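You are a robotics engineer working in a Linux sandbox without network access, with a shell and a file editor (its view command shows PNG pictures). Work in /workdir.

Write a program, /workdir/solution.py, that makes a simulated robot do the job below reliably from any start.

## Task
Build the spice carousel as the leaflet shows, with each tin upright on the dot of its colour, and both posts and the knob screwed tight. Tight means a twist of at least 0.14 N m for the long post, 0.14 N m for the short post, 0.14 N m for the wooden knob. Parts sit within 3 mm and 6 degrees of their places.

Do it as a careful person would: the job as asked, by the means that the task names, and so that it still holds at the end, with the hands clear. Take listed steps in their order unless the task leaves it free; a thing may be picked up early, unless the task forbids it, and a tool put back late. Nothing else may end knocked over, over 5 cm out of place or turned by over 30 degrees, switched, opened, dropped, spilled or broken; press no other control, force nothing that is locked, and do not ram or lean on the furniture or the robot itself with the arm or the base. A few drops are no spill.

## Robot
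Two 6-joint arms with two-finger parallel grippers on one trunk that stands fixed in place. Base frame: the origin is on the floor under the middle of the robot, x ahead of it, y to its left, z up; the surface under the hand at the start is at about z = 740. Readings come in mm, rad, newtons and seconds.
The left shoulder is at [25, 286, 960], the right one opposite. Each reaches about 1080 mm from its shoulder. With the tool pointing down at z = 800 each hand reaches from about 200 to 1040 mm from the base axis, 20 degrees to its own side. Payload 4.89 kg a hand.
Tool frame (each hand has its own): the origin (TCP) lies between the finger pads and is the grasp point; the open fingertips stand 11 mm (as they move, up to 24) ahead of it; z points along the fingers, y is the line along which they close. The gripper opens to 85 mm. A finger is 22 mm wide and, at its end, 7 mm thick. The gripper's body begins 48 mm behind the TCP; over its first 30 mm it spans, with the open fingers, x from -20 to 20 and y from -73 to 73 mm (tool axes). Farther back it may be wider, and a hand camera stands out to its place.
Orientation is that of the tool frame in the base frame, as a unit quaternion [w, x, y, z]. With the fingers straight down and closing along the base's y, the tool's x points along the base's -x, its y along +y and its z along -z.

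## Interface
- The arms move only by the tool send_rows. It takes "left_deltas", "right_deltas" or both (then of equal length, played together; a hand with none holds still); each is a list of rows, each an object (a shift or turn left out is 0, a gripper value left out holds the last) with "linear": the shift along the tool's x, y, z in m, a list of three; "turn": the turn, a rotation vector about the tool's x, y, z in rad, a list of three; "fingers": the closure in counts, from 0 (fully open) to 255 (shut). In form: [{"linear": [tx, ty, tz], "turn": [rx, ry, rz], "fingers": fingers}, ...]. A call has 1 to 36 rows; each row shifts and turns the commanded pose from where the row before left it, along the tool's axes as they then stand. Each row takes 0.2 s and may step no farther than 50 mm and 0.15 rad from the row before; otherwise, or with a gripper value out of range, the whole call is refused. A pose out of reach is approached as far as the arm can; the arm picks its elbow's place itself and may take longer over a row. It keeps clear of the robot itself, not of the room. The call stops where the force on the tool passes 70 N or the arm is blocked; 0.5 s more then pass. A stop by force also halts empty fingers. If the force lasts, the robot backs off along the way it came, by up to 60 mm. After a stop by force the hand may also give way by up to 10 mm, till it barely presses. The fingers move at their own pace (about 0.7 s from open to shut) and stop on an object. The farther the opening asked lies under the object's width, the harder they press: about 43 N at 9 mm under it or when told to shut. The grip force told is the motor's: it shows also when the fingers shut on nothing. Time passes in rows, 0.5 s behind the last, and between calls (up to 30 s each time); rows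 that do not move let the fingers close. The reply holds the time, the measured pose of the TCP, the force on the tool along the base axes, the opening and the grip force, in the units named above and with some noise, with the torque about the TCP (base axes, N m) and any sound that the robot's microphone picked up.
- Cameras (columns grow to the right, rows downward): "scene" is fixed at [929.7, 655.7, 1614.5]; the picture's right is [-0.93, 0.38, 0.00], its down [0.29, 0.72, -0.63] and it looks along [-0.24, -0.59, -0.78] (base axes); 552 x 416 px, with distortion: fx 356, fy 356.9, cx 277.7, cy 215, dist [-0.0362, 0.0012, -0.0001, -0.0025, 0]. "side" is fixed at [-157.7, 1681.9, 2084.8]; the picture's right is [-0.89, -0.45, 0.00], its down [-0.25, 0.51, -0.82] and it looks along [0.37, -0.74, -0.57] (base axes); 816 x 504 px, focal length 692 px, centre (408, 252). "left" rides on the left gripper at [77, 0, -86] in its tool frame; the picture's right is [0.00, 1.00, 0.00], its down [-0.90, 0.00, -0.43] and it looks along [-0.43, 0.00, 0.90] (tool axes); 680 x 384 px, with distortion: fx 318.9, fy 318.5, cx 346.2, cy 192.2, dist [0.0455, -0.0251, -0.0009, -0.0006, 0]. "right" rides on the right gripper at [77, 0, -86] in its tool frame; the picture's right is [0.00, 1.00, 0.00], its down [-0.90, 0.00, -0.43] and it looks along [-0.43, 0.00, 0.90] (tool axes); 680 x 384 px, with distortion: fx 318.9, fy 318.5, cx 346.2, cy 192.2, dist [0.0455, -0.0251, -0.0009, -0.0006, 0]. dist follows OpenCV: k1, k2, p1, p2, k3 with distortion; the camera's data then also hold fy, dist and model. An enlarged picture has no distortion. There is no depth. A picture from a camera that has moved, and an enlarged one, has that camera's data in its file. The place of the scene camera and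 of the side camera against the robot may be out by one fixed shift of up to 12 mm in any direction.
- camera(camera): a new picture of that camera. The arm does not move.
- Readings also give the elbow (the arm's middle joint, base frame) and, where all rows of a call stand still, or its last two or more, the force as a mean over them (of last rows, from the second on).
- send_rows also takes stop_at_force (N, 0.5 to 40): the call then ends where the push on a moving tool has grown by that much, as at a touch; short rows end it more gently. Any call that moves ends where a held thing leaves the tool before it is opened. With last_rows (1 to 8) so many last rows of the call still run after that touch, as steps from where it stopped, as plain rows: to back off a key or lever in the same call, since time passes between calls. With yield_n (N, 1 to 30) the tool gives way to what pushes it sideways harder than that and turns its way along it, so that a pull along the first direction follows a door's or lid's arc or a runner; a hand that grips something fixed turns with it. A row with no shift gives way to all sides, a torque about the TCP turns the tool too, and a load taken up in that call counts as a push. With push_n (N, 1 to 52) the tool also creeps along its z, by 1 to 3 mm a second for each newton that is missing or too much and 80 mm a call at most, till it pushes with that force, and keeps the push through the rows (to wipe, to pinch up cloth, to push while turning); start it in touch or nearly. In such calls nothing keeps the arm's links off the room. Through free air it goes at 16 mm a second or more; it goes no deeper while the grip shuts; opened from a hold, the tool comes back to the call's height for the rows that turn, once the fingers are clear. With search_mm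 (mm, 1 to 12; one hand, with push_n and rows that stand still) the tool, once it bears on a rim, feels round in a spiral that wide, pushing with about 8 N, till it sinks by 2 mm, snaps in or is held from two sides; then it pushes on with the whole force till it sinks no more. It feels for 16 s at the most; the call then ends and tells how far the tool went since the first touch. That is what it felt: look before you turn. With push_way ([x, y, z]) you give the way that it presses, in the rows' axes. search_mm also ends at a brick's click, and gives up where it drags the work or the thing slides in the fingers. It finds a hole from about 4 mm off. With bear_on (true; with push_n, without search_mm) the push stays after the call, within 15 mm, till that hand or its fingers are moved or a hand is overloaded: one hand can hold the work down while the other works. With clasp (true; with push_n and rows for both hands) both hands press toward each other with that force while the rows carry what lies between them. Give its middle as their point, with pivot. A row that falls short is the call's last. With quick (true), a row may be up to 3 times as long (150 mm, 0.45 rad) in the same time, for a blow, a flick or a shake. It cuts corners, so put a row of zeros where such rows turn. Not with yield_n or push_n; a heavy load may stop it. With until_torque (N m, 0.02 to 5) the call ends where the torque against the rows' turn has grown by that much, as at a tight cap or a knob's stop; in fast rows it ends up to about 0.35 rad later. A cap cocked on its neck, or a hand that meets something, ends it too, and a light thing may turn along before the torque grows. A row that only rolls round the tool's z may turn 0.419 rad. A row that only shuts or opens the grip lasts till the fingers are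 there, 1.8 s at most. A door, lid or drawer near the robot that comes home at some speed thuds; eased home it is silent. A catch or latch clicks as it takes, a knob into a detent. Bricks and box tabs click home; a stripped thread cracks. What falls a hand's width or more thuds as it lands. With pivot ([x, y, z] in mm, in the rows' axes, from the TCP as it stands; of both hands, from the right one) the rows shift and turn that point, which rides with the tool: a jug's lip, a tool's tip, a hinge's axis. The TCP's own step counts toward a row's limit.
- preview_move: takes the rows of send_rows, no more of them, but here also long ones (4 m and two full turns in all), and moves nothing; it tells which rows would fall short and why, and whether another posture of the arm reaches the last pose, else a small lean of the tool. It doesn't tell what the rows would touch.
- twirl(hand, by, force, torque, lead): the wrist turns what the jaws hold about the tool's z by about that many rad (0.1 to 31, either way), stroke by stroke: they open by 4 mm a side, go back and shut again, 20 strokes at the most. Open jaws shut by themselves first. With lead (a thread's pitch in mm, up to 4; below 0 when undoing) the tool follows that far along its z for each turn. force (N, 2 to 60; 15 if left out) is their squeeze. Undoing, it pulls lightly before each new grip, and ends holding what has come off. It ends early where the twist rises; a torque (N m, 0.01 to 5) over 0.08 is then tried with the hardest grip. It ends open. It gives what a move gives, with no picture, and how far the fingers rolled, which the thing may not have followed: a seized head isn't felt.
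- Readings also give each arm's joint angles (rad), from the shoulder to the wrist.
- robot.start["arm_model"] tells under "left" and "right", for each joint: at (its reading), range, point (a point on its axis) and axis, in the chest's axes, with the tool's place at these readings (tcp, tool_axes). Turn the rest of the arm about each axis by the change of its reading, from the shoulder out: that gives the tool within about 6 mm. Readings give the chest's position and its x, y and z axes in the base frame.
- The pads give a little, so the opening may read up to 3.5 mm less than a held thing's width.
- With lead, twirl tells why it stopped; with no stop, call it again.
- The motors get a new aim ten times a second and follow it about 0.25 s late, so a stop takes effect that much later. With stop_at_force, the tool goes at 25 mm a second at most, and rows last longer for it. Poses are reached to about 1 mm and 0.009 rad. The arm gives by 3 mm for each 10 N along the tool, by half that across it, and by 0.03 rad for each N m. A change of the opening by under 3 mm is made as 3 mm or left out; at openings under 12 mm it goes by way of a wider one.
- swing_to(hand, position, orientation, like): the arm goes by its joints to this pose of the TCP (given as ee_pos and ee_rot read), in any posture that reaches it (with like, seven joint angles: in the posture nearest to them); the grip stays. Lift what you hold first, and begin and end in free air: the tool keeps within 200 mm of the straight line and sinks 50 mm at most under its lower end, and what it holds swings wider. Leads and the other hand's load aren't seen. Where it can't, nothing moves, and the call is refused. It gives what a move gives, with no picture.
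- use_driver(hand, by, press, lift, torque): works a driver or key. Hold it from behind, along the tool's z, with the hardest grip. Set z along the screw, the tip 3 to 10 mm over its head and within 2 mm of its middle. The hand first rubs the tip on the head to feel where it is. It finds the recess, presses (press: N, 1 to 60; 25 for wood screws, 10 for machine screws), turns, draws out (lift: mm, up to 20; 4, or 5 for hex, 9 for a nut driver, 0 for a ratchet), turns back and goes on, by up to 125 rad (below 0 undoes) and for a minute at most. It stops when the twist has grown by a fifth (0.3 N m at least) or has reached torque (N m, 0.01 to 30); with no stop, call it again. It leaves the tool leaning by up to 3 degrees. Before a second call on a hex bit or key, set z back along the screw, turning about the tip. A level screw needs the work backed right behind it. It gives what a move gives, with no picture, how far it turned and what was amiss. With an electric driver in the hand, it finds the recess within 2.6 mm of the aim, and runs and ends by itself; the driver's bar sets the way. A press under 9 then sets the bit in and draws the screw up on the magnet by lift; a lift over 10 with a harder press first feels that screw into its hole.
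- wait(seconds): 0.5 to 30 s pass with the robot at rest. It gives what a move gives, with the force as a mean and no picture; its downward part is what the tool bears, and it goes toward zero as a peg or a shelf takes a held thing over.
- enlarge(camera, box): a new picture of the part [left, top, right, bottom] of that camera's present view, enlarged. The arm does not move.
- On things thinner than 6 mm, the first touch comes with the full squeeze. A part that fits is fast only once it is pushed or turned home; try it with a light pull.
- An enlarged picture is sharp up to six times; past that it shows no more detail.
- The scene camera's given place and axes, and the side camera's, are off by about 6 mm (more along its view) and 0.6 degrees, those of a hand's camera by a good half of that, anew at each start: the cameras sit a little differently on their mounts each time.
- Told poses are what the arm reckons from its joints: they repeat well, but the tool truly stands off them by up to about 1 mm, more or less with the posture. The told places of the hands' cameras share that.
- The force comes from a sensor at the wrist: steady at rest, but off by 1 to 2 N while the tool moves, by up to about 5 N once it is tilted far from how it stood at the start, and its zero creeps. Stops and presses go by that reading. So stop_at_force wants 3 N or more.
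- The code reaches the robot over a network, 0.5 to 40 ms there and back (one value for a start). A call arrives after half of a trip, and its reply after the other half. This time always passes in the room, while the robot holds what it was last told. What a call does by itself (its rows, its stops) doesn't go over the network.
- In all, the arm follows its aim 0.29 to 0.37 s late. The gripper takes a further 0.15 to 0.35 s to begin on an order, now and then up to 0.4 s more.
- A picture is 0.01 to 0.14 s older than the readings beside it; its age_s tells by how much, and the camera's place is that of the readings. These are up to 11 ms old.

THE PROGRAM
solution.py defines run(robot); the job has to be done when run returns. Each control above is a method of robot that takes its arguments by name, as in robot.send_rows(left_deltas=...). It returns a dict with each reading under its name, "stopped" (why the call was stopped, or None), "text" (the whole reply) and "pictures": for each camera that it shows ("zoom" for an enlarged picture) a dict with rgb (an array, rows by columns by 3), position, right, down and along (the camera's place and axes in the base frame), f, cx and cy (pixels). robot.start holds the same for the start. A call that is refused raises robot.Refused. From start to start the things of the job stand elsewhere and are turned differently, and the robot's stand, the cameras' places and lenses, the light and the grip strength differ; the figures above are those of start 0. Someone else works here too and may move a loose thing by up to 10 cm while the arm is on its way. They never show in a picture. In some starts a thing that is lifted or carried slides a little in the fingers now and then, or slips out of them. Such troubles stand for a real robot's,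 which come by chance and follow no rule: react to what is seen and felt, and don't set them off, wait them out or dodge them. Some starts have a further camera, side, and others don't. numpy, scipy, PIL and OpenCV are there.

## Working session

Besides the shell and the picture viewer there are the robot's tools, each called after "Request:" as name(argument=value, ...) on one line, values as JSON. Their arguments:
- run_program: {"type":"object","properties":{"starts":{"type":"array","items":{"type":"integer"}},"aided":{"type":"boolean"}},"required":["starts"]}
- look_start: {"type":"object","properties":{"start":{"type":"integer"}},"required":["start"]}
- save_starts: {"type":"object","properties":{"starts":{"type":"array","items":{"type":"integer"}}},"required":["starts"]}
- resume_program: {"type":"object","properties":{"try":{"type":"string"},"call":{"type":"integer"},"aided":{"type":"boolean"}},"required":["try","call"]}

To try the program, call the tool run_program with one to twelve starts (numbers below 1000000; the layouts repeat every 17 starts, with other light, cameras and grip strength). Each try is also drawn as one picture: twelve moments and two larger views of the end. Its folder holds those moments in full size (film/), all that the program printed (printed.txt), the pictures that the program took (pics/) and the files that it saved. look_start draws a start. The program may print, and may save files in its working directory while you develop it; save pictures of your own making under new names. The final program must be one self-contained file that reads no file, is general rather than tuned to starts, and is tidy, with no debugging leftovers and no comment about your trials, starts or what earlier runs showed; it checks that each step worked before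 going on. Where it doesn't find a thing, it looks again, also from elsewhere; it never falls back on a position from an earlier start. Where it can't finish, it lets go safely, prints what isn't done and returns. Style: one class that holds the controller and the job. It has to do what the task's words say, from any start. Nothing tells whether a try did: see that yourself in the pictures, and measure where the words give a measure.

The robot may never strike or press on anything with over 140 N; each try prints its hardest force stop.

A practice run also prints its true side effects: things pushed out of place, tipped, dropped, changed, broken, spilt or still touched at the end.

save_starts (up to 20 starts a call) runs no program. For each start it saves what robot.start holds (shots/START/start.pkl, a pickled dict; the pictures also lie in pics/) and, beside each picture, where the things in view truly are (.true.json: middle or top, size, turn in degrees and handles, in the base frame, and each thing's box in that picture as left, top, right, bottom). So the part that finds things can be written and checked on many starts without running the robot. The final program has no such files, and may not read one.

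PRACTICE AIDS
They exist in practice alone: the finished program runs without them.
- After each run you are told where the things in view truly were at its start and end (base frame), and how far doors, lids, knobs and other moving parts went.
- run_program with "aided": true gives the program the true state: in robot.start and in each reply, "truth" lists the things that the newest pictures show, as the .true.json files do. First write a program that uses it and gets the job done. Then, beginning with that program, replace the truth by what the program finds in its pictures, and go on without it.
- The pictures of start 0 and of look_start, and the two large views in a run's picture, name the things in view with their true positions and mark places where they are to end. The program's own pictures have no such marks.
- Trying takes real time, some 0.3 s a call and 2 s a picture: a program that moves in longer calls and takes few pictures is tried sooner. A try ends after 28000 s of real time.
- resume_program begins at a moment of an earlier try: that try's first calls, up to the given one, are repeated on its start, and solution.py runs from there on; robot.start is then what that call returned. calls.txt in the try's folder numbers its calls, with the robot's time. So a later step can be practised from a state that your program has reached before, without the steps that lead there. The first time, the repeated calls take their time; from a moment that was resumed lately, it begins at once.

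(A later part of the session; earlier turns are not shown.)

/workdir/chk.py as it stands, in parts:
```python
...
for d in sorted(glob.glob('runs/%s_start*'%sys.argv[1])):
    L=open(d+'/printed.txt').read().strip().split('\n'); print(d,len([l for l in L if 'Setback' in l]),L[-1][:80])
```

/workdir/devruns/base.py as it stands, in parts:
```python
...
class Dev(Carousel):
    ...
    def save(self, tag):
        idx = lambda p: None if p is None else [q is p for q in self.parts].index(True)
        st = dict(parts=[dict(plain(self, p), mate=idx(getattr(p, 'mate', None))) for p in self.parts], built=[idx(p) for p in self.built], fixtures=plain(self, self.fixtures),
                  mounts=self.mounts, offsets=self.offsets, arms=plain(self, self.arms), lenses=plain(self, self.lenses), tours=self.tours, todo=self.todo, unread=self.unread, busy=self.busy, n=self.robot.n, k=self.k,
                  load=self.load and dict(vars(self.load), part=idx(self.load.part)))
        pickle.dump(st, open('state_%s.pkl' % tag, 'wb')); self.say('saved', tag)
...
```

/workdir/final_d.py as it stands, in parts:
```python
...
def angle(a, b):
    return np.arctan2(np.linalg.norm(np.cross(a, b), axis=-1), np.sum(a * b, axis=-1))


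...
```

View /workdir/m1.png

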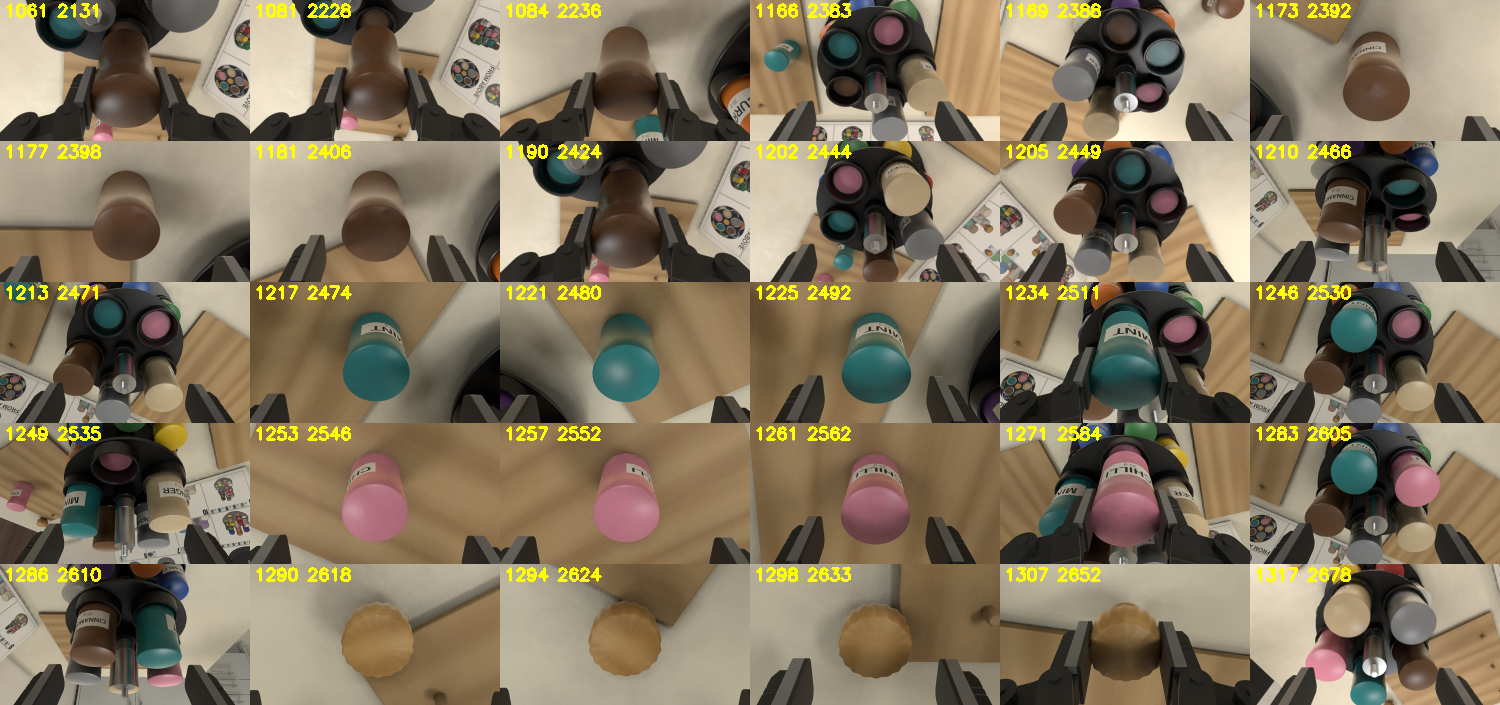

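```bash
cd /workdir; cmp solution.py final_d.py && echo clean
```

```text
clean
```

Request:
run_program(starts=[224,226,227,228,237,238,242])

```text
start 224: the program ran to its end; ended at 2708 s after 1196 calls; force stops 0; side effects: none; picture: runs/049_start224/film.png
truly, at the start (base frame, mm): carousel foot middle [598.0, 168.0, 775.0], turned 125.0 degrees; bearing ring middle [776.0, 206.0, 746.0], turned -58.0 degrees; red spice tin middle [445.0, -54.0, 775.0], turned -107.0 degrees; yellow spice tin middle [558.0, -19.0, 784.0], turned -90.0 degrees; green spice tin middle [706.0, -19.0, 784.0], turned -90.0 degrees; blue spice tin middle [470.0, -233.0, 775.0], turned 167.0 degrees; orange spice tin middle [716.0, -104.0, 784.0], turned -67.0 degrees; purple spice tin middle [881.0, -202.0, 762.0], turned 94.0 degrees; white spice tin middle [620.0, -274.0, 784.0], turned 6.0 degrees; large carrier middle [736.0, 528.0, 762.0], turned -90.0 degrees; bearing ring middle [346.0, 455.0, 746.0], turned -138.0 degrees; pink spice tin middle [632.0, -167.0, 784.0], turned -90.0 degrees; teal spice tin middle [632.0, -19.0, 784.0], turned -90.0 degrees; brown spice tin middle [535.0, -340.0, 762.0], turned 176.0 degrees; grey spice tin middle [645.0, -91.0, 784.0], turned 83.0 degrees; beige spice tin middle [725.0, -336.0, 762.0], turned -178.0 degrees
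truly, at the end (base frame, mm): carousel foot middle [598.0, 168.0, 775.0], turned 124.0 degrees; bearing ring middle [599.0, 168.0, 764.0], turned -57.0 degrees; red spice tin middle [533.0, 208.0, 809.0], turned -90.0 degrees; yellow spice tin middle [528.0, 142.0, 809.0], turned -135.0 degrees; green spice tin middle [575.0, 97.0, 809.0], turned -81.0 degrees; blue spice tin middle [638.0, 105.0, 809.0], turned -123.0 degrees; orange spice tin middle [673.0, 161.0, 809.0], turned -76.0 degrees; purple spice tin middle [651.0, 223.0, 809.0], turned 124.0 degrees; white spice tin middle [589.0, 242.0, 809.0], turned 11.0 degrees; large carrier middle [598.0, 168.0, 783.0], turned -121.0 degrees; bearing ring middle [598.0, 168.0, 886.0], turned 172.0 degrees; pink spice tin middle [570.0, 122.0, 931.0], turned -36.0 degrees; teal spice tin middle [634.0, 127.0, 931.0], turned -9.0 degrees; brown spice tin middle [650.0, 190.0, 931.0], turned -144.0 degrees; grey spice tin middle [593.0, 223.0, 931.0], turned 94.0 degrees; beige spice tin middle [546.0, 180.0, 931.0], turned 4.0 degrees
The long post is tight at 0.20 N m.
Setback with the ring: the ring has been moved.
The short post is tight at 0.21 N m.
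The knob is tight at 0.20 N m.
The carousel is built, and both posts and the knob are tight.

start 226: the program ran to its end; ended at 2536 s after 1187 calls; force stops 0; side effects: none; picture: runs/049_start226/film.png
truly, at the start (base frame, mm): carousel foot middle [757.0, 42.0, 775.0], turned 10.0 degrees; bearing ring middle [850.0, 256.0, 755.0], turned -150.0 degrees; red spice tin middle [549.0, -230.0, 775.0], turned -50.0 degrees; yellow spice tin middle [658.0, -119.0, 784.0], turned -90.0 degrees; green spice tin middle [806.0, -119.0, 784.0], turned -90.0 degrees; blue spice tin middle [658.0, -267.0, 784.0], turned -90.0 degrees; orange spice tin middle [738.0, -294.0, 784.0], turned -10.0 degrees; purple spice tin middle [810.0, -234.0, 784.0], turned 164.0 degrees; white spice tin middle [738.0, -436.0, 762.0], turned 176.0 degrees; large carrier middle [910.0, 459.0, 762.0], turned 3.0 degrees; bearing ring middle [614.0, 494.0, 755.0], turned 86.0 degrees; pink spice tin middle [899.0, -446.0, 762.0], turned 169.0 degrees; teal spice tin middle [729.0, -96.0, 784.0], turned -168.0 degrees; brown spice tin middle [540.0, -359.0, 775.0], turned 136.0 degrees; grey spice tin middle [732.0, -193.0, 784.0], turned -90.0 degrees; beige spice tin middle [822.0, -335.0, 784.0], turned -161.0 degrees
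truly, at the end (base frame, mm): carousel foot middle [757.0, 42.0, 775.0], turned 10.0 degrees; bearing ring middle [757.0, 41.0, 764.0], turned -169.0 degrees; red spice tin middle [716.0, -22.0, 809.0], turned -78.0 degrees; yellow spice tin middle [781.0, -29.0, 809.0], turned -50.0 degrees; green spice tin middle [828.0, 15.0, 809.0], turned -171.0 degrees; blue spice tin middle [822.0, 80.0, 809.0], turned -93.0 degrees; orange spice tin middle [767.0, 116.0, 809.0], turned 33.0 degrees; purple spice tin middle [704.0, 95.0, 809.0], turned -107.0 degrees; white spice tin middle [683.0, 34.0, 809.0], turned -58.0 degrees; large carrier middle [757.0, 41.0, 783.0], turned -33.0 degrees; bearing ring middle [757.0, 41.0, 886.0], turned 51.0 degrees; pink spice tin middle [810.0, 21.0, 931.0], turned 72.0 degrees; teal spice tin middle [793.0, 85.0, 931.0], turned 145.0 degrees; brown spice tin middle [728.0, 88.0, 931.0], turned -117.0 degrees; grey spice tin middle [705.0, 29.0, 931.0], turned -109.0 degrees; beige spice tin middle [754.0, -13.0, 931.0], turned -89.0 degrees
The long post is tight at 0.21 N m.
Setback with the yellow tin: the yellow tin is not where it was seen.
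The short post is tight at 0.17 N m.
The knob is tight at 0.20 N m.
The carousel is built, and both posts and the knob are tight.

start 227: the program ran to its end; ended at 2719 s after 1258 calls; force stops 0; side effects: none; picture: runs/049_start227/film.png
truly, at the start (base frame, mm): carousel foot middle [723.0, 24.0, 775.0], turned -15.0 degrees; bearing ring middle [788.0, 205.0, 755.0], turned -90.0 degrees; red spice tin middle [566.0, -272.0, 784.0], turned 5.0 degrees; yellow spice tin middle [558.0, -169.0, 784.0], turned -90.0 degrees; green spice tin middle [706.0, -169.0, 784.0], turned -90.0 degrees; blue spice tin middle [451.0, -194.0, 775.0], turned -18.0 degrees; orange spice tin middle [706.0, -317.0, 784.0], turned -90.0 degrees; purple spice tin middle [727.0, -248.0, 784.0], turned -48.0 degrees; white spice tin middle [609.0, -426.0, 784.0], turned -104.0 degrees; large carrier middle [736.0, 378.0, 762.0], turned -90.0 degrees; bearing ring middle [534.0, 412.0, 755.0], turned 3.0 degrees; pink spice tin middle [632.0, -317.0, 784.0], turned -90.0 degrees; teal spice tin middle [632.0, -169.0, 784.0], turned -90.0 degrees; brown spice tin middle [539.0, -412.0, 784.0], turned 136.0 degrees; grey spice tin middle [632.0, -243.0, 784.0], turned -90.0 degrees; beige spice tin middle [700.0, -492.0, 762.0], turned -2.0 degrees
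truly, at the end (base frame, mm): carousel foot middle [723.0, 24.0, 775.0], turned -15.0 degrees; bearing ring middle [723.0, 24.0, 764.0], turned -98.0 degrees; red spice tin middle [659.0, 63.0, 809.0], turned 46.0 degrees; yellow spice tin middle [654.0, -3.0, 809.0], turned -118.0 degrees; green spice tin middle [702.0, -47.0, 809.0], turned -73.0 degrees; blue spice tin middle [765.0, -37.0, 809.0], turned 53.0 degrees; orange spice tin middle [799.0, 19.0, 809.0], turned -134.0 degrees; purple spice tin middle [775.0, 80.0, 809.0], turned -101.0 degrees; white spice tin middle [712.0, 99.0, 809.0], turned -27.0 degrees; large carrier middle [723.0, 24.0, 783.0], turned -120.0 degrees; bearing ring middle [723.0, 24.0, 886.0], turned -36.0 degrees; pink spice tin middle [667.0, 28.0, 931.0], turned 89.0 degrees; teal spice tin middle [704.0, -25.0, 931.0], turned -55.0 degrees; brown spice tin middle [766.0, -11.0, 931.0], turned 89.0 degrees; grey spice tin middle [770.0, 55.0, 931.0], turned -135.0 degrees; beige spice tin middle [709.0, 77.0, 931.0], turned 123.0 degrees
The long post is tight at 0.21 N m.
Setback with the red tin: the right hand did not arrive: stopped in row 8 (right hand): the held thing left the tool; the commanded pose is now the measured one.
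The short post is tight at 0.21 N m.
Setback with the pink tin: the right hand did not arrive: stopped in row 5 (right hand): the held thing left the tool; the commanded pose is now the measured one.
The knob is tight at 0.20 N m.
The carousel is built, and both posts and the knob are tight.

start 228: the program ran to its end; ended at 3288 s after 1582 calls; force stops 0; side effects: none; picture: runs/049_start228/film.png
truly, at the start (base frame, mm): carousel foot middle [740.0, 118.0, 775.0], turned 111.0 degrees; bearing ring middle [854.0, 297.0, 755.0], turned 95.0 degrees; red spice tin middle [468.0, -134.0, 775.0], turned -38.0 degrees; yellow spice tin middle [658.0, -69.0, 784.0], turned -90.0 degrees; green spice tin middle [806.0, -69.0, 784.0], turned -90.0 degrees; blue spice tin middle [566.0, -108.0, 775.0], turned 54.0 degrees; orange spice tin middle [806.0, -217.0, 784.0], turned -90.0 degrees; purple spice tin middle [726.0, -247.0, 784.0], turned -94.0 degrees; white spice tin middle [775.0, -390.0, 762.0], turned 5.0 degrees; large carrier middle [926.0, 475.0, 762.0], turned 94.0 degrees; bearing ring middle [616.0, 542.0, 755.0], turned 108.0 degrees; pink spice tin middle [670.0, -394.0, 762.0], turned 180.0 degrees; teal spice tin middle [732.0, -69.0, 784.0], turned -90.0 degrees; brown spice tin middle [528.0, -238.0, 775.0], turned -130.0 degrees; grey spice tin middle [732.0, -143.0, 784.0], turned -90.0 degrees; beige spice tin middle [862.0, -301.0, 784.0], turned 80.0 degrees
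truly, at the end (base frame, mm): carousel foot middle [740.0, 118.0, 775.0], turned 111.0 degrees; bearing ring middle [740.0, 118.0, 764.0], turned 85.0 degrees; red spice tin middle [804.0, 76.0, 809.0], turned -91.0 degrees; yellow spice tin middle [812.0, 142.0, 809.0], turned -81.0 degrees; green spice tin middle [766.0, 190.0, 809.0], turned -44.0 degrees; blue spice tin middle [700.0, 183.0, 809.0], turned 115.0 degrees; orange spice tin middle [667.0, 127.0, 809.0], turned -146.0 degrees; purple spice tin middle [688.0, 65.0, 809.0], turned -88.0 degrees; white spice tin middle [748.0, 44.0, 809.0], turned 152.0 degrees; large carrier middle [740.0, 118.0, 783.0], turned 57.0 degrees; bearing ring middle [740.0, 118.0, 886.0], turned 59.0 degrees; pink spice tin middle [790.0, 92.0, 931.0], turned -74.0 degrees; teal spice tin middle [781.0, 157.0, 931.0], turned 10.0 degrees; brown spice tin middle [716.0, 166.0, 931.0], turned -165.0 degrees; grey spice tin middle [687.0, 110.0, 931.0], turned -157.0 degrees; beige spice tin middle [731.0, 65.0, 931.0], turned 143.0 degrees
Setback with the ring: the left hand did not arrive: stopped in row 13 (left hand): the held thing left the tool; the commanded pose is now the measured one.
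The long post is tight at 0.22 N m.
Setback with the green tin: the green tin has slipped out of the fingers.
Setback with the small carrier: the left hand did not arrive: stopped in row 4 (left hand): the held thing left the tool; the commanded pose is now the measured one.
The short post is tight at 0.21 N m.
Setback with the beige tin: the beige tin has slipped out of the fingers.
The knob is tight at 0.20 N m.
The carousel is built, and both posts and the knob are tight.

start 237: the program ran to its end; ended at 2709 s after 1227 calls; force stops 0; side effects: none; picture: runs/049_start237/film.png
truly, at the start (base frame, mm): carousel foot middle [595.0, 50.0, 775.0], turned 52.0 degrees; bearing ring middle [788.0, 45.0, 746.0], turned 97.0 degrees; red spice tin middle [378.0, -274.0, 775.0], turned -149.0 degrees; yellow spice tin middle [531.0, -116.0, 784.0], turned 92.0 degrees; green spice tin middle [706.0, -119.0, 784.0], turned -90.0 degrees; blue spice tin middle [346.0, -162.0, 775.0], turned 39.0 degrees; orange spice tin middle [551.0, -448.0, 762.0], turned 177.0 degrees; purple spice tin middle [706.0, -193.0, 784.0], turned -90.0 degrees; white spice tin middle [806.0, -439.0, 762.0], turned -176.0 degrees; large carrier middle [819.0, 452.0, 762.0], turned -167.0 degrees; bearing ring middle [614.0, 485.0, 755.0], turned 170.0 degrees; pink spice tin middle [632.0, -267.0, 784.0], turned -90.0 degrees; teal spice tin middle [632.0, -119.0, 784.0], turned -90.0 degrees; brown spice tin middle [558.0, -292.0, 784.0], turned 13.0 degrees; grey spice tin middle [632.0, -193.0, 784.0], turned -90.0 degrees; beige spice tin middle [628.0, -438.0, 762.0], turned 178.0 degrees
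truly, at the end (base frame, mm): carousel foot middle [595.0, 50.0, 775.0], turned 52.0 degrees; bearing ring middle [595.0, 50.0, 764.0], turned 87.0 degrees; red spice tin middle [633.0, 115.0, 809.0], turned -141.0 degrees; yellow spice tin middle [567.0, 121.0, 809.0], turned -160.0 degrees; green spice tin middle [524.0, 71.0, 809.0], turned -118.0 degrees; blue spice tin middle [534.0, 7.0, 809.0], turned 10.0 degrees; orange spice tin middle [591.0, -25.0, 809.0], turned -1.0 degrees; purple spice tin middle [650.0, 1.0, 809.0], turned -37.0 degrees; white spice tin middle [669.0, 63.0, 809.0], turned 107.0 degrees; large carrier middle [595.0, 50.0, 783.0], turned 150.0 degrees; bearing ring middle [595.0, 50.0, 886.0], turned 133.0 degrees; pink spice tin middle [543.0, 69.0, 931.0], turned -109.0 degrees; teal spice tin middle [562.0, 7.0, 931.0], turned -45.0 degrees; brown spice tin middle [626.0, 6.0, 931.0], turned 110.0 degrees; grey spice tin middle [648.0, 65.0, 931.0], turned -151.0 degrees; beige spice tin middle [597.0, 105.0, 931.0], turned -110.0 degrees
The long post is tight at 0.21 N m.
Setback with the green tin: the green tin is not where it was seen.
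The short post is tight at 0.20 N m.
Setback with the beige tin: the beige tin has been moved.
The knob is tight at 0.21 N m.
The carousel is built, and both posts and the knob are tight.

start 238: the program ran to its end; ended at 2263 s after 1033 calls; force stops 0; side effects: none; picture: runs/049_start238/film.png
truly, at the start (base frame, mm): carousel foot middle [690.0, 4.0, 775.0], turned -131.0 degrees; bearing ring middle [870.0, 39.0, 746.0], turned -153.0 degrees; red spice tin middle [549.0, -250.0, 775.0], turned 27.0 degrees; yellow spice tin middle [658.0, -169.0, 784.0], turned -90.0 degrees; green spice tin middle [796.0, -167.0, 784.0], turned 110.0 degrees; blue spice tin middle [555.0, -354.0, 775.0], turned 165.0 degrees; orange spice tin middle [874.0, -240.0, 784.0], turned 128.0 degrees; purple spice tin middle [816.0, -330.0, 784.0], turned 6.0 degrees; white spice tin middle [656.0, -456.0, 779.0], turned -56.0 degrees; large carrier middle [924.0, 364.0, 762.0], turned -86.0 degrees; bearing ring middle [554.0, 415.0, 746.0], turned 172.0 degrees; pink spice tin middle [732.0, -317.0, 784.0], turned -90.0 degrees; teal spice tin middle [732.0, -169.0, 784.0], turned -90.0 degrees; brown spice tin middle [644.0, -275.0, 784.0], turned 91.0 degrees; grey spice tin middle [732.0, -243.0, 784.0], turned -90.0 degrees; beige spice tin middle [751.0, -414.0, 784.0], turned 129.0 degrees
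truly, at the end (base frame, mm): carousel foot middle [690.0, 4.0, 775.0], turned -132.0 degrees; bearing ring middle [691.0, 4.0, 764.0], turned -162.0 degrees; red spice tin middle [626.0, 44.0, 809.0], turned 72.0 degrees; yellow spice tin middle [621.0, -21.0, 809.0], turned -135.0 degrees; green spice tin middle [667.0, -67.0, 809.0], turned 127.0 degrees; blue spice tin middle [730.0, -58.0, 809.0], turned -105.0 degrees; orange spice tin middle [766.0, -4.0, 809.0], turned 91.0 degrees; purple spice tin middle [743.0, 58.0, 809.0], turned 16.0 degrees; white spice tin middle [681.0, 79.0, 809.0], turned 87.0 degrees; large carrier middle [690.0, 4.0, 783.0], turned -122.0 degrees; bearing ring middle [690.0, 4.0, 886.0], turned 112.0 degrees; pink spice tin middle [643.0, 31.0, 931.0], turned -117.0 degrees; teal spice tin middle [651.0, -34.0, 931.0], turned -81.0 degrees; brown spice tin middle [713.0, -45.0, 931.0], turned -180.0 degrees; grey spice tin middle [745.0, 11.0, 931.0], turned -161.0 degrees; beige spice tin middle [701.0, 59.0, 931.0], turned -159.0 degrees
The long post is tight at 0.20 N m.
The short post is tight at 0.20 N m.
The knob is tight at 0.21 N m.
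The carousel is built, and both posts and the knob are tight.

start 242: the program ran to its end; ended at 2541 s after 1132 calls; force stops 0; side effects: none; picture: runs/049_start242/film.png
truly, at the start (base frame, mm): carousel foot middle [628.0, 160.0, 775.0], turned -53.0 degrees; bearing ring middle [710.0, 361.0, 755.0], turned 180.0 degrees; red spice tin middle [303.0, -190.0, 775.0], turned 166.0 degrees; yellow spice tin middle [508.0, -19.0, 784.0], turned -90.0 degrees; green spice tin middle [656.0, -19.0, 784.0], turned -90.0 degrees; blue spice tin middle [500.0, -107.0, 784.0], turned -133.0 degrees; orange spice tin middle [585.0, -247.0, 784.0], turned -177.0 degrees; purple spice tin middle [726.0, -207.0, 784.0], turned -35.0 degrees; white spice tin middle [765.0, -275.0, 784.0], turned 91.0 degrees; large carrier middle [686.0, 528.0, 762.0], turned -90.0 degrees; bearing ring middle [331.0, 367.0, 746.0], turned -70.0 degrees; pink spice tin middle [582.0, -167.0, 784.0], turned -90.0 degrees; teal spice tin middle [582.0, -19.0, 784.0], turned -90.0 degrees; brown spice tin middle [508.0, -180.0, 784.0], turned 165.0 degrees; grey spice tin middle [831.0, -95.0, 762.0], turned 90.0 degrees; beige spice tin middle [656.0, -241.0, 784.0], turned -90.0 degrees
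truly, at the end (base frame, mm): carousel foot middle [628.0, 160.0, 775.0], turned -54.0 degrees; bearing ring middle [628.0, 160.0, 764.0], turned 160.0 degrees; red spice tin middle [563.0, 200.0, 809.0], turned -122.0 degrees; yellow spice tin middle [558.0, 134.0, 809.0], turned -136.0 degrees; green spice tin middle [605.0, 90.0, 809.0], turned -82.0 degrees; blue spice tin middle [669.0, 98.0, 809.0], turned -114.0 degrees; orange spice tin middle [703.0, 153.0, 809.0], turned 92.0 degrees; purple spice tin middle [679.0, 214.0, 809.0], turned -54.0 degrees; white spice tin middle [618.0, 235.0, 809.0], turned 163.0 degrees; large carrier middle [627.0, 160.0, 783.0], turned -121.0 degrees; bearing ring middle [628.0, 160.0, 886.0], turned -101.0 degrees; pink spice tin middle [575.0, 173.0, 931.0], turned -63.0 degrees; teal spice tin middle [600.0, 114.0, 931.0], turned -27.0 degrees; brown spice tin middle [664.0, 117.0, 931.0], turned 120.0 degrees; grey spice tin middle [679.0, 181.0, 931.0], turned -8.0 degrees; beige spice tin middle [623.0, 215.0, 931.0], turned 34.0 degrees
The long post is tight at 0.20 N m.
The short post is tight at 0.21 N m.
The knob is tight at 0.21 N m.
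The carousel is built, and both posts and the knob are tight.
```

```bash
cd /workdir; cmp solution.py final_d.py && cmp solution.py runs/049_start242/solution.py && echo clean
python - <<'E'
from PIL import Image, ImageDraw
import glob
rs=[224,226,227,228,237,238,242]
o=Image.new('RGB',(1500,2*390))
for i,r in enumerate(rs):
    f=sorted(glob.glob(f'runs/049_start{r}/film/*.png'))[-1]
    im=Image.open(f).convert('RGB'); w,h=im.size
    im=im.crop((w//2-h*375//780,0,w//2+h*375//780,h)).resize((375,390),Image.LANCZOS)
    ImageDraw.Draw(im).text((5,5),str(r),fill=(255,255,0))
    o.paste(im,(375*(i%4),390*(i//4)))
o.save('m2.png')

import numpy as np
# end states of run 048/049 as reported: axis, carrier turn, lower tins (red, yellow, green, blue, orange, purple, white), upper tins (pink, teal, brown, grey, beige)
E={216:((703,70),-122,[(639,110),(633,45),(679,-1),(742,7),(778,61),(756,123),(694,145)],[(649,88),(671,26),(734,25),(756,86),(703,126)]),
217:((616,142),-132,[(559,193),(543,129),(581,77),(644,72),(689,120),(678,186),(620,216)],[(565,161),(583,100),(646,97),(669,157),(618,198)]),
218:((697,149),-121,[(633,186),(628,122),(675,79),(739,86),(771,143),(749,204),(688,223)],[(644,159),(671,101),(735,108),(748,173),(690,203)]),
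219:((878,224),-121,[(813,264),(808,198),(855,153),(918,162),(954,217),(931,279),(869,298)],[(857,274),(824,220),(866,171),(925,195),(920,261)]),
222:((769,199),-123,[(706,241),(699,175),(744,129),(809,134),(844,189),(823,251),(762,274)],[(716,208),(745,151),(808,159),(818,223),(761,253)]),
223:((756,120),133,[(812,171),(751,196),(693,163),(685,98),(729,51),(793,55),(832,108)],[(704,138),(723,77),(787,74),(809,135),(757,175)]),
224:((598,168),-121,[(533,208),(528,142),(575,97),(638,105),(673,161),(651,223),(589,242)],[(570,122),(634,127),(650,190),(593,223),(546,180)]),
226:((757,41),-33,[(716,-22),(781,-29),(828,15),(822,80),(767,116),(704,95),(683,34)],[(810,21),(793,85),(728,88),(705,29),(754,-13)]),
227:((723,24),-120,[(659,63),(654,-3),(702,-47),(765,-37),(799,19),(775,80),(712,99)],[(667,28),(704,-25),(766,-11),(770,55),(709,77)]),
228:((740,118),57,[(804,76),(812,142),(766,190),(700,183),(667,127),(688,65),(748,44)],[(790,92),(781,157),(716,166),(687,110),(731,65)]),
237:((595,50),150,[(633,115),(567,121),(524,71),(534,7),(591,-25),(650,1),(669,63)],[(543,69),(562,7),(626,6),(648,65),(597,105)]),
238:((690,4),-122,[(626,44),(621,-21),(667,-67),(730,-58),(766,-4),(743,58),(681,79)],[(643,31),(651,-34),(713,-45),(745,11),(701,59)]),
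242:((627,160),-121,[(563,200),(558,134),(605,90),(669,98),(703,153),(679,214),(618,235)],[(575,173),(600,114),(664,117),(679,181),(623,215)])}
for s,(c,t,lo,up) in E.items():
    z=lambda p:np.array([complex(*q) for q in p])-complex(*c)
    l=z(lo); want=75*np.exp(1j*np.radians(t-90+np.arange(7)*360/7))
    u=z(up); k=np.exp(1j*np.arange(5)*2*np.pi/5); ph=np.angle((u/k).sum())
    print(s,'lower max off %.1f'%abs(l-want).max(),'upper max off %.1f'%abs(u-55*k*np.exp(1j*ph)).max())
E
```

```text
clean
216 lower max off 1.1 upper max off 1.9
217 lower max off 1.6 upper max off 1.6
218 lower max off 1.9 upper max off 1.4
219 lower max off 1.5 upper max off 1.1
222 lower max off 1.4 upper max off 1.6
223 lower max off 2.1 upper max off 0.8
224 lower max off 1.5 upper max off 1.6
226 lower max off 1.2 upper max off 2.1
227 lower max off 1.8 upper max off 2.4
228 lower max off 2.0 upper max off 1.7
237 lower max off 2.0 upper max off 1.5
238 lower max off 1.7 upper max off 1.2
242 lower max off 1.9 upper max off 2.0
```

View /workdir/m2.png

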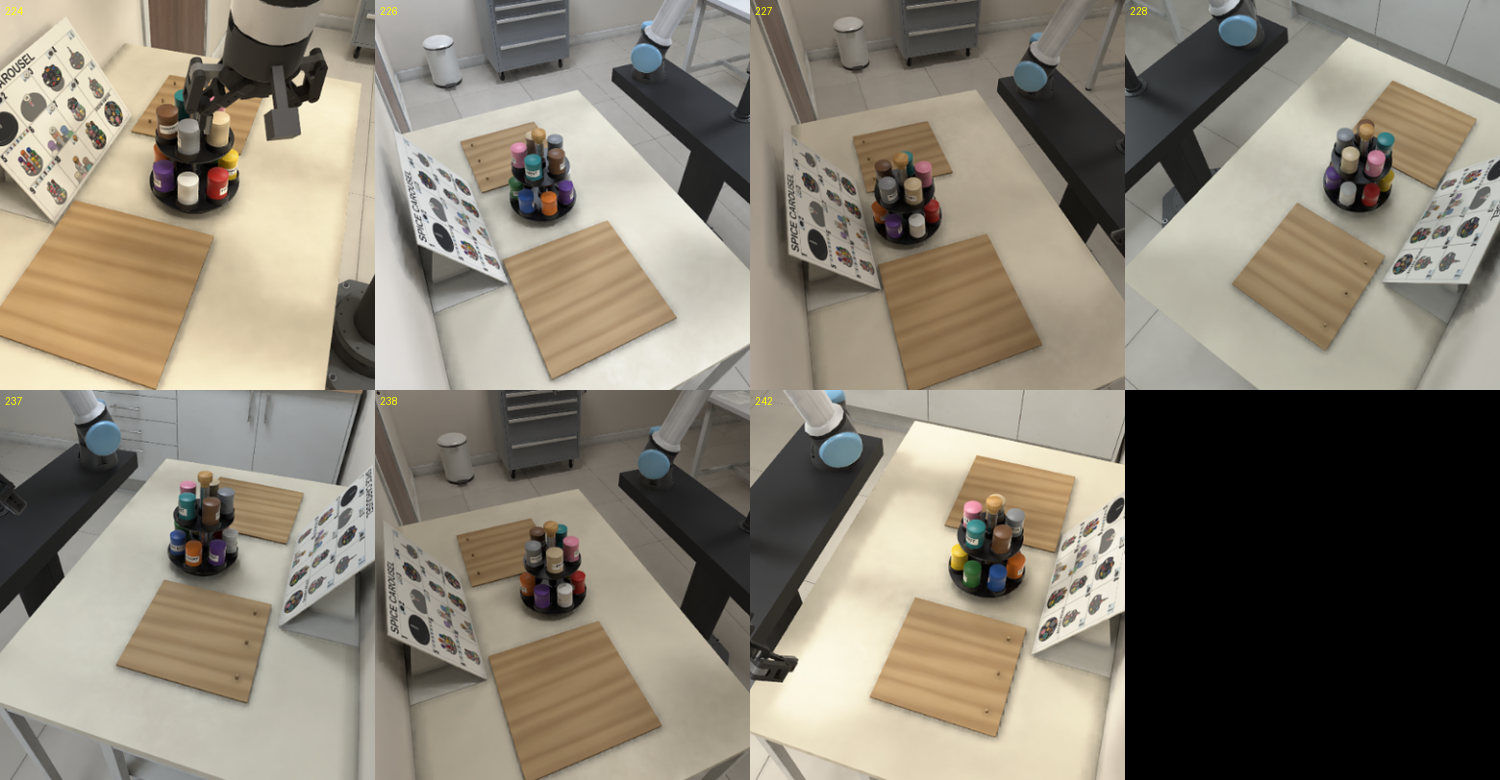

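View /workdir/runs/049_start224/film.png

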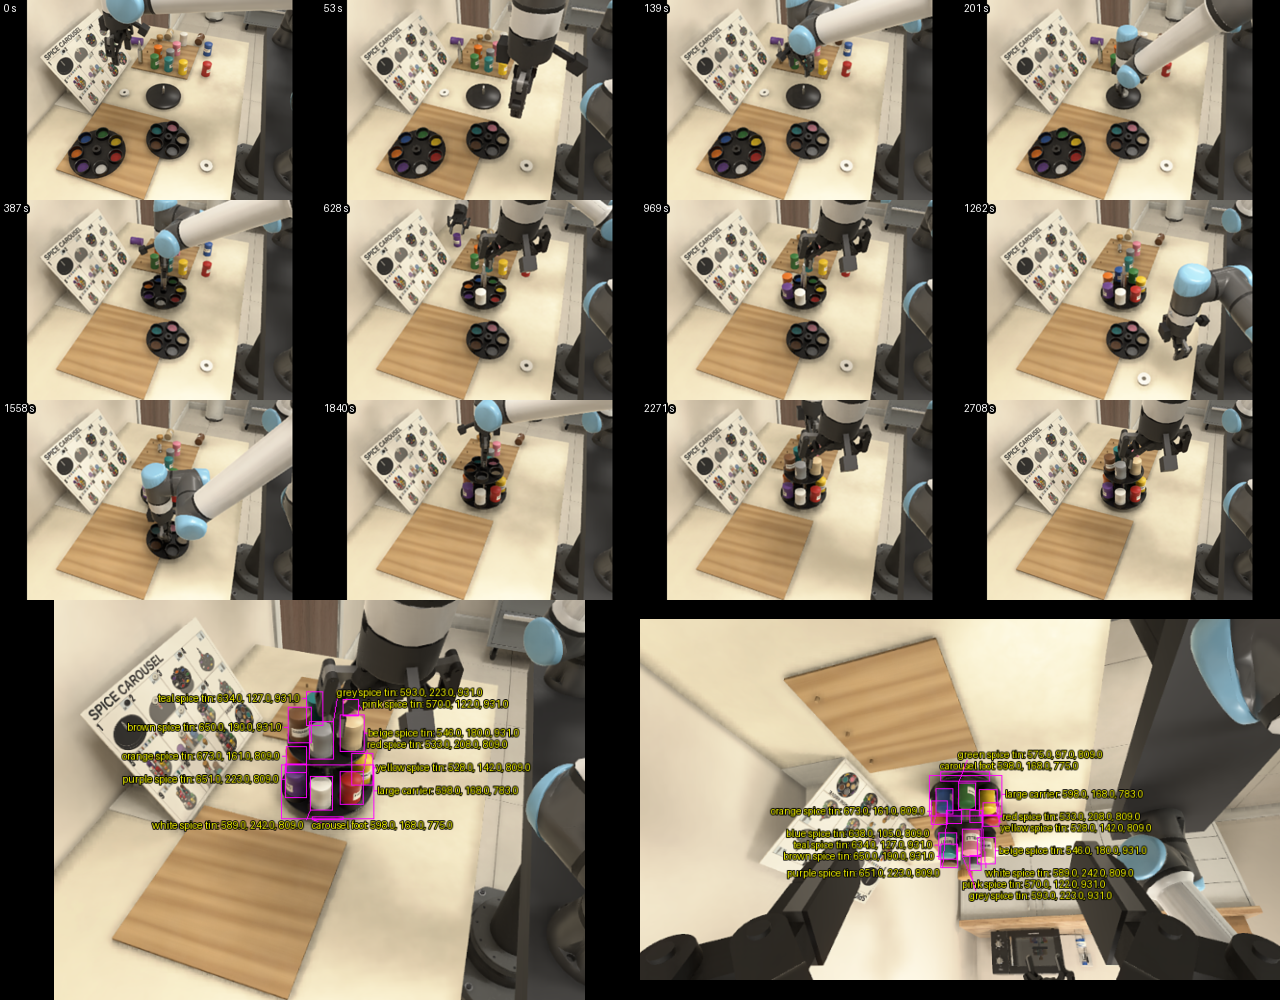

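```bash
cd /workdir && python -m py_compile solution.py && echo compiles; grep -n -E "^(import|from|class|def run)" solution.py; echo '-- file access / leftovers:'; grep -n -i -E "\bopen\(|pickle|np\.(load|save)|imread|imwrite|truth|TODO:|debug|start [0-9]+|run [0-9]{3}" solution.py; echo '-- setbacks in the 17 tries:'; grep -H -E "Setback" runs/04[789]_start*/printed.txt | sed 's#runs/##; s#/printed.txt##' | cut -c1-130; echo '-- twists:'; grep -h -o -E "tight at [0-9.]+" runs/04[789]_start*/printed.txt | sort | uniq -c
```

```text
compiles
2:from contextlib import suppress
3:from functools import lru_cache
4:from itertools import permutations, product
5:from types import SimpleNamespace as Record
7:import cv2
8:import numpy as np
9:from scipy.optimize import linear_sum_assignment
10:from scipy.spatial.transform import Rotation
1020:class Carousel:
1975:def run(robot):
-- file access / leftovers:
1966:            while self.todo:
-- setbacks in the 17 tries:
047_start213:Setback with the purple tin: the beige tin has been moved.
047_start214:Setback with the purple tin: the purple tin is not where it was seen.
048_start216:Setback with the beige tin: the beige tin is not where it was seen.
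048_start217:Setback with the ring: the ring has been moved.
048_start217:Setback with the large carrier: the large carrier has slipped out of the fingers.
048_start217:Setback with the short post: the short post has slipped out of the fingers.
048_start219:Setback with the small carrier: the left hand did not arrive: stopped in row 14 (left hand): the held thing left the 
048_start219:Setback with the short post: the short post has been moved.
048_start223:Setback with the large carrier: the left hand did not arrive: stopped in row 5 (left hand): the held thing left the t
048_start223:Setback with the brown tin: the brown tin does not go home.
049_start224:Setback with the ring: the ring has been moved.
049_start226:Setback with the yellow tin: the yellow tin is not where it was seen.
049_start227:Setback with the red tin: the right hand did not arrive: stopped in row 8 (right hand): the held thing left the tool;
049_start227:Setback with the pink tin: the right hand did not arrive: stopped in row 5 (right hand): the held thing left the tool
049_start228:Setback with the ring: the left hand did not arrive: stopped in row 13 (left hand): the held thing left the tool; the
049_start228:Setback with the green tin: the green tin has slipped out of the fingers.
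049_start228:Setback with the small carrier: the left hand did not arrive: stopped in row 4 (left hand): the held thing left the t
049_start228:Setback with the beige tin: the beige tin has slipped out of the fingers.
049_start237:Setback with the green tin: the green tin is not where it was seen.
049_start237:Setback with the beige tin: the beige tin has been moved.
-- twists:
      1 tight at 0.17
     18 tight at 0.20
     27 tight at 0.21
      4 tight at 0.22
      1 tight at 0.23
```

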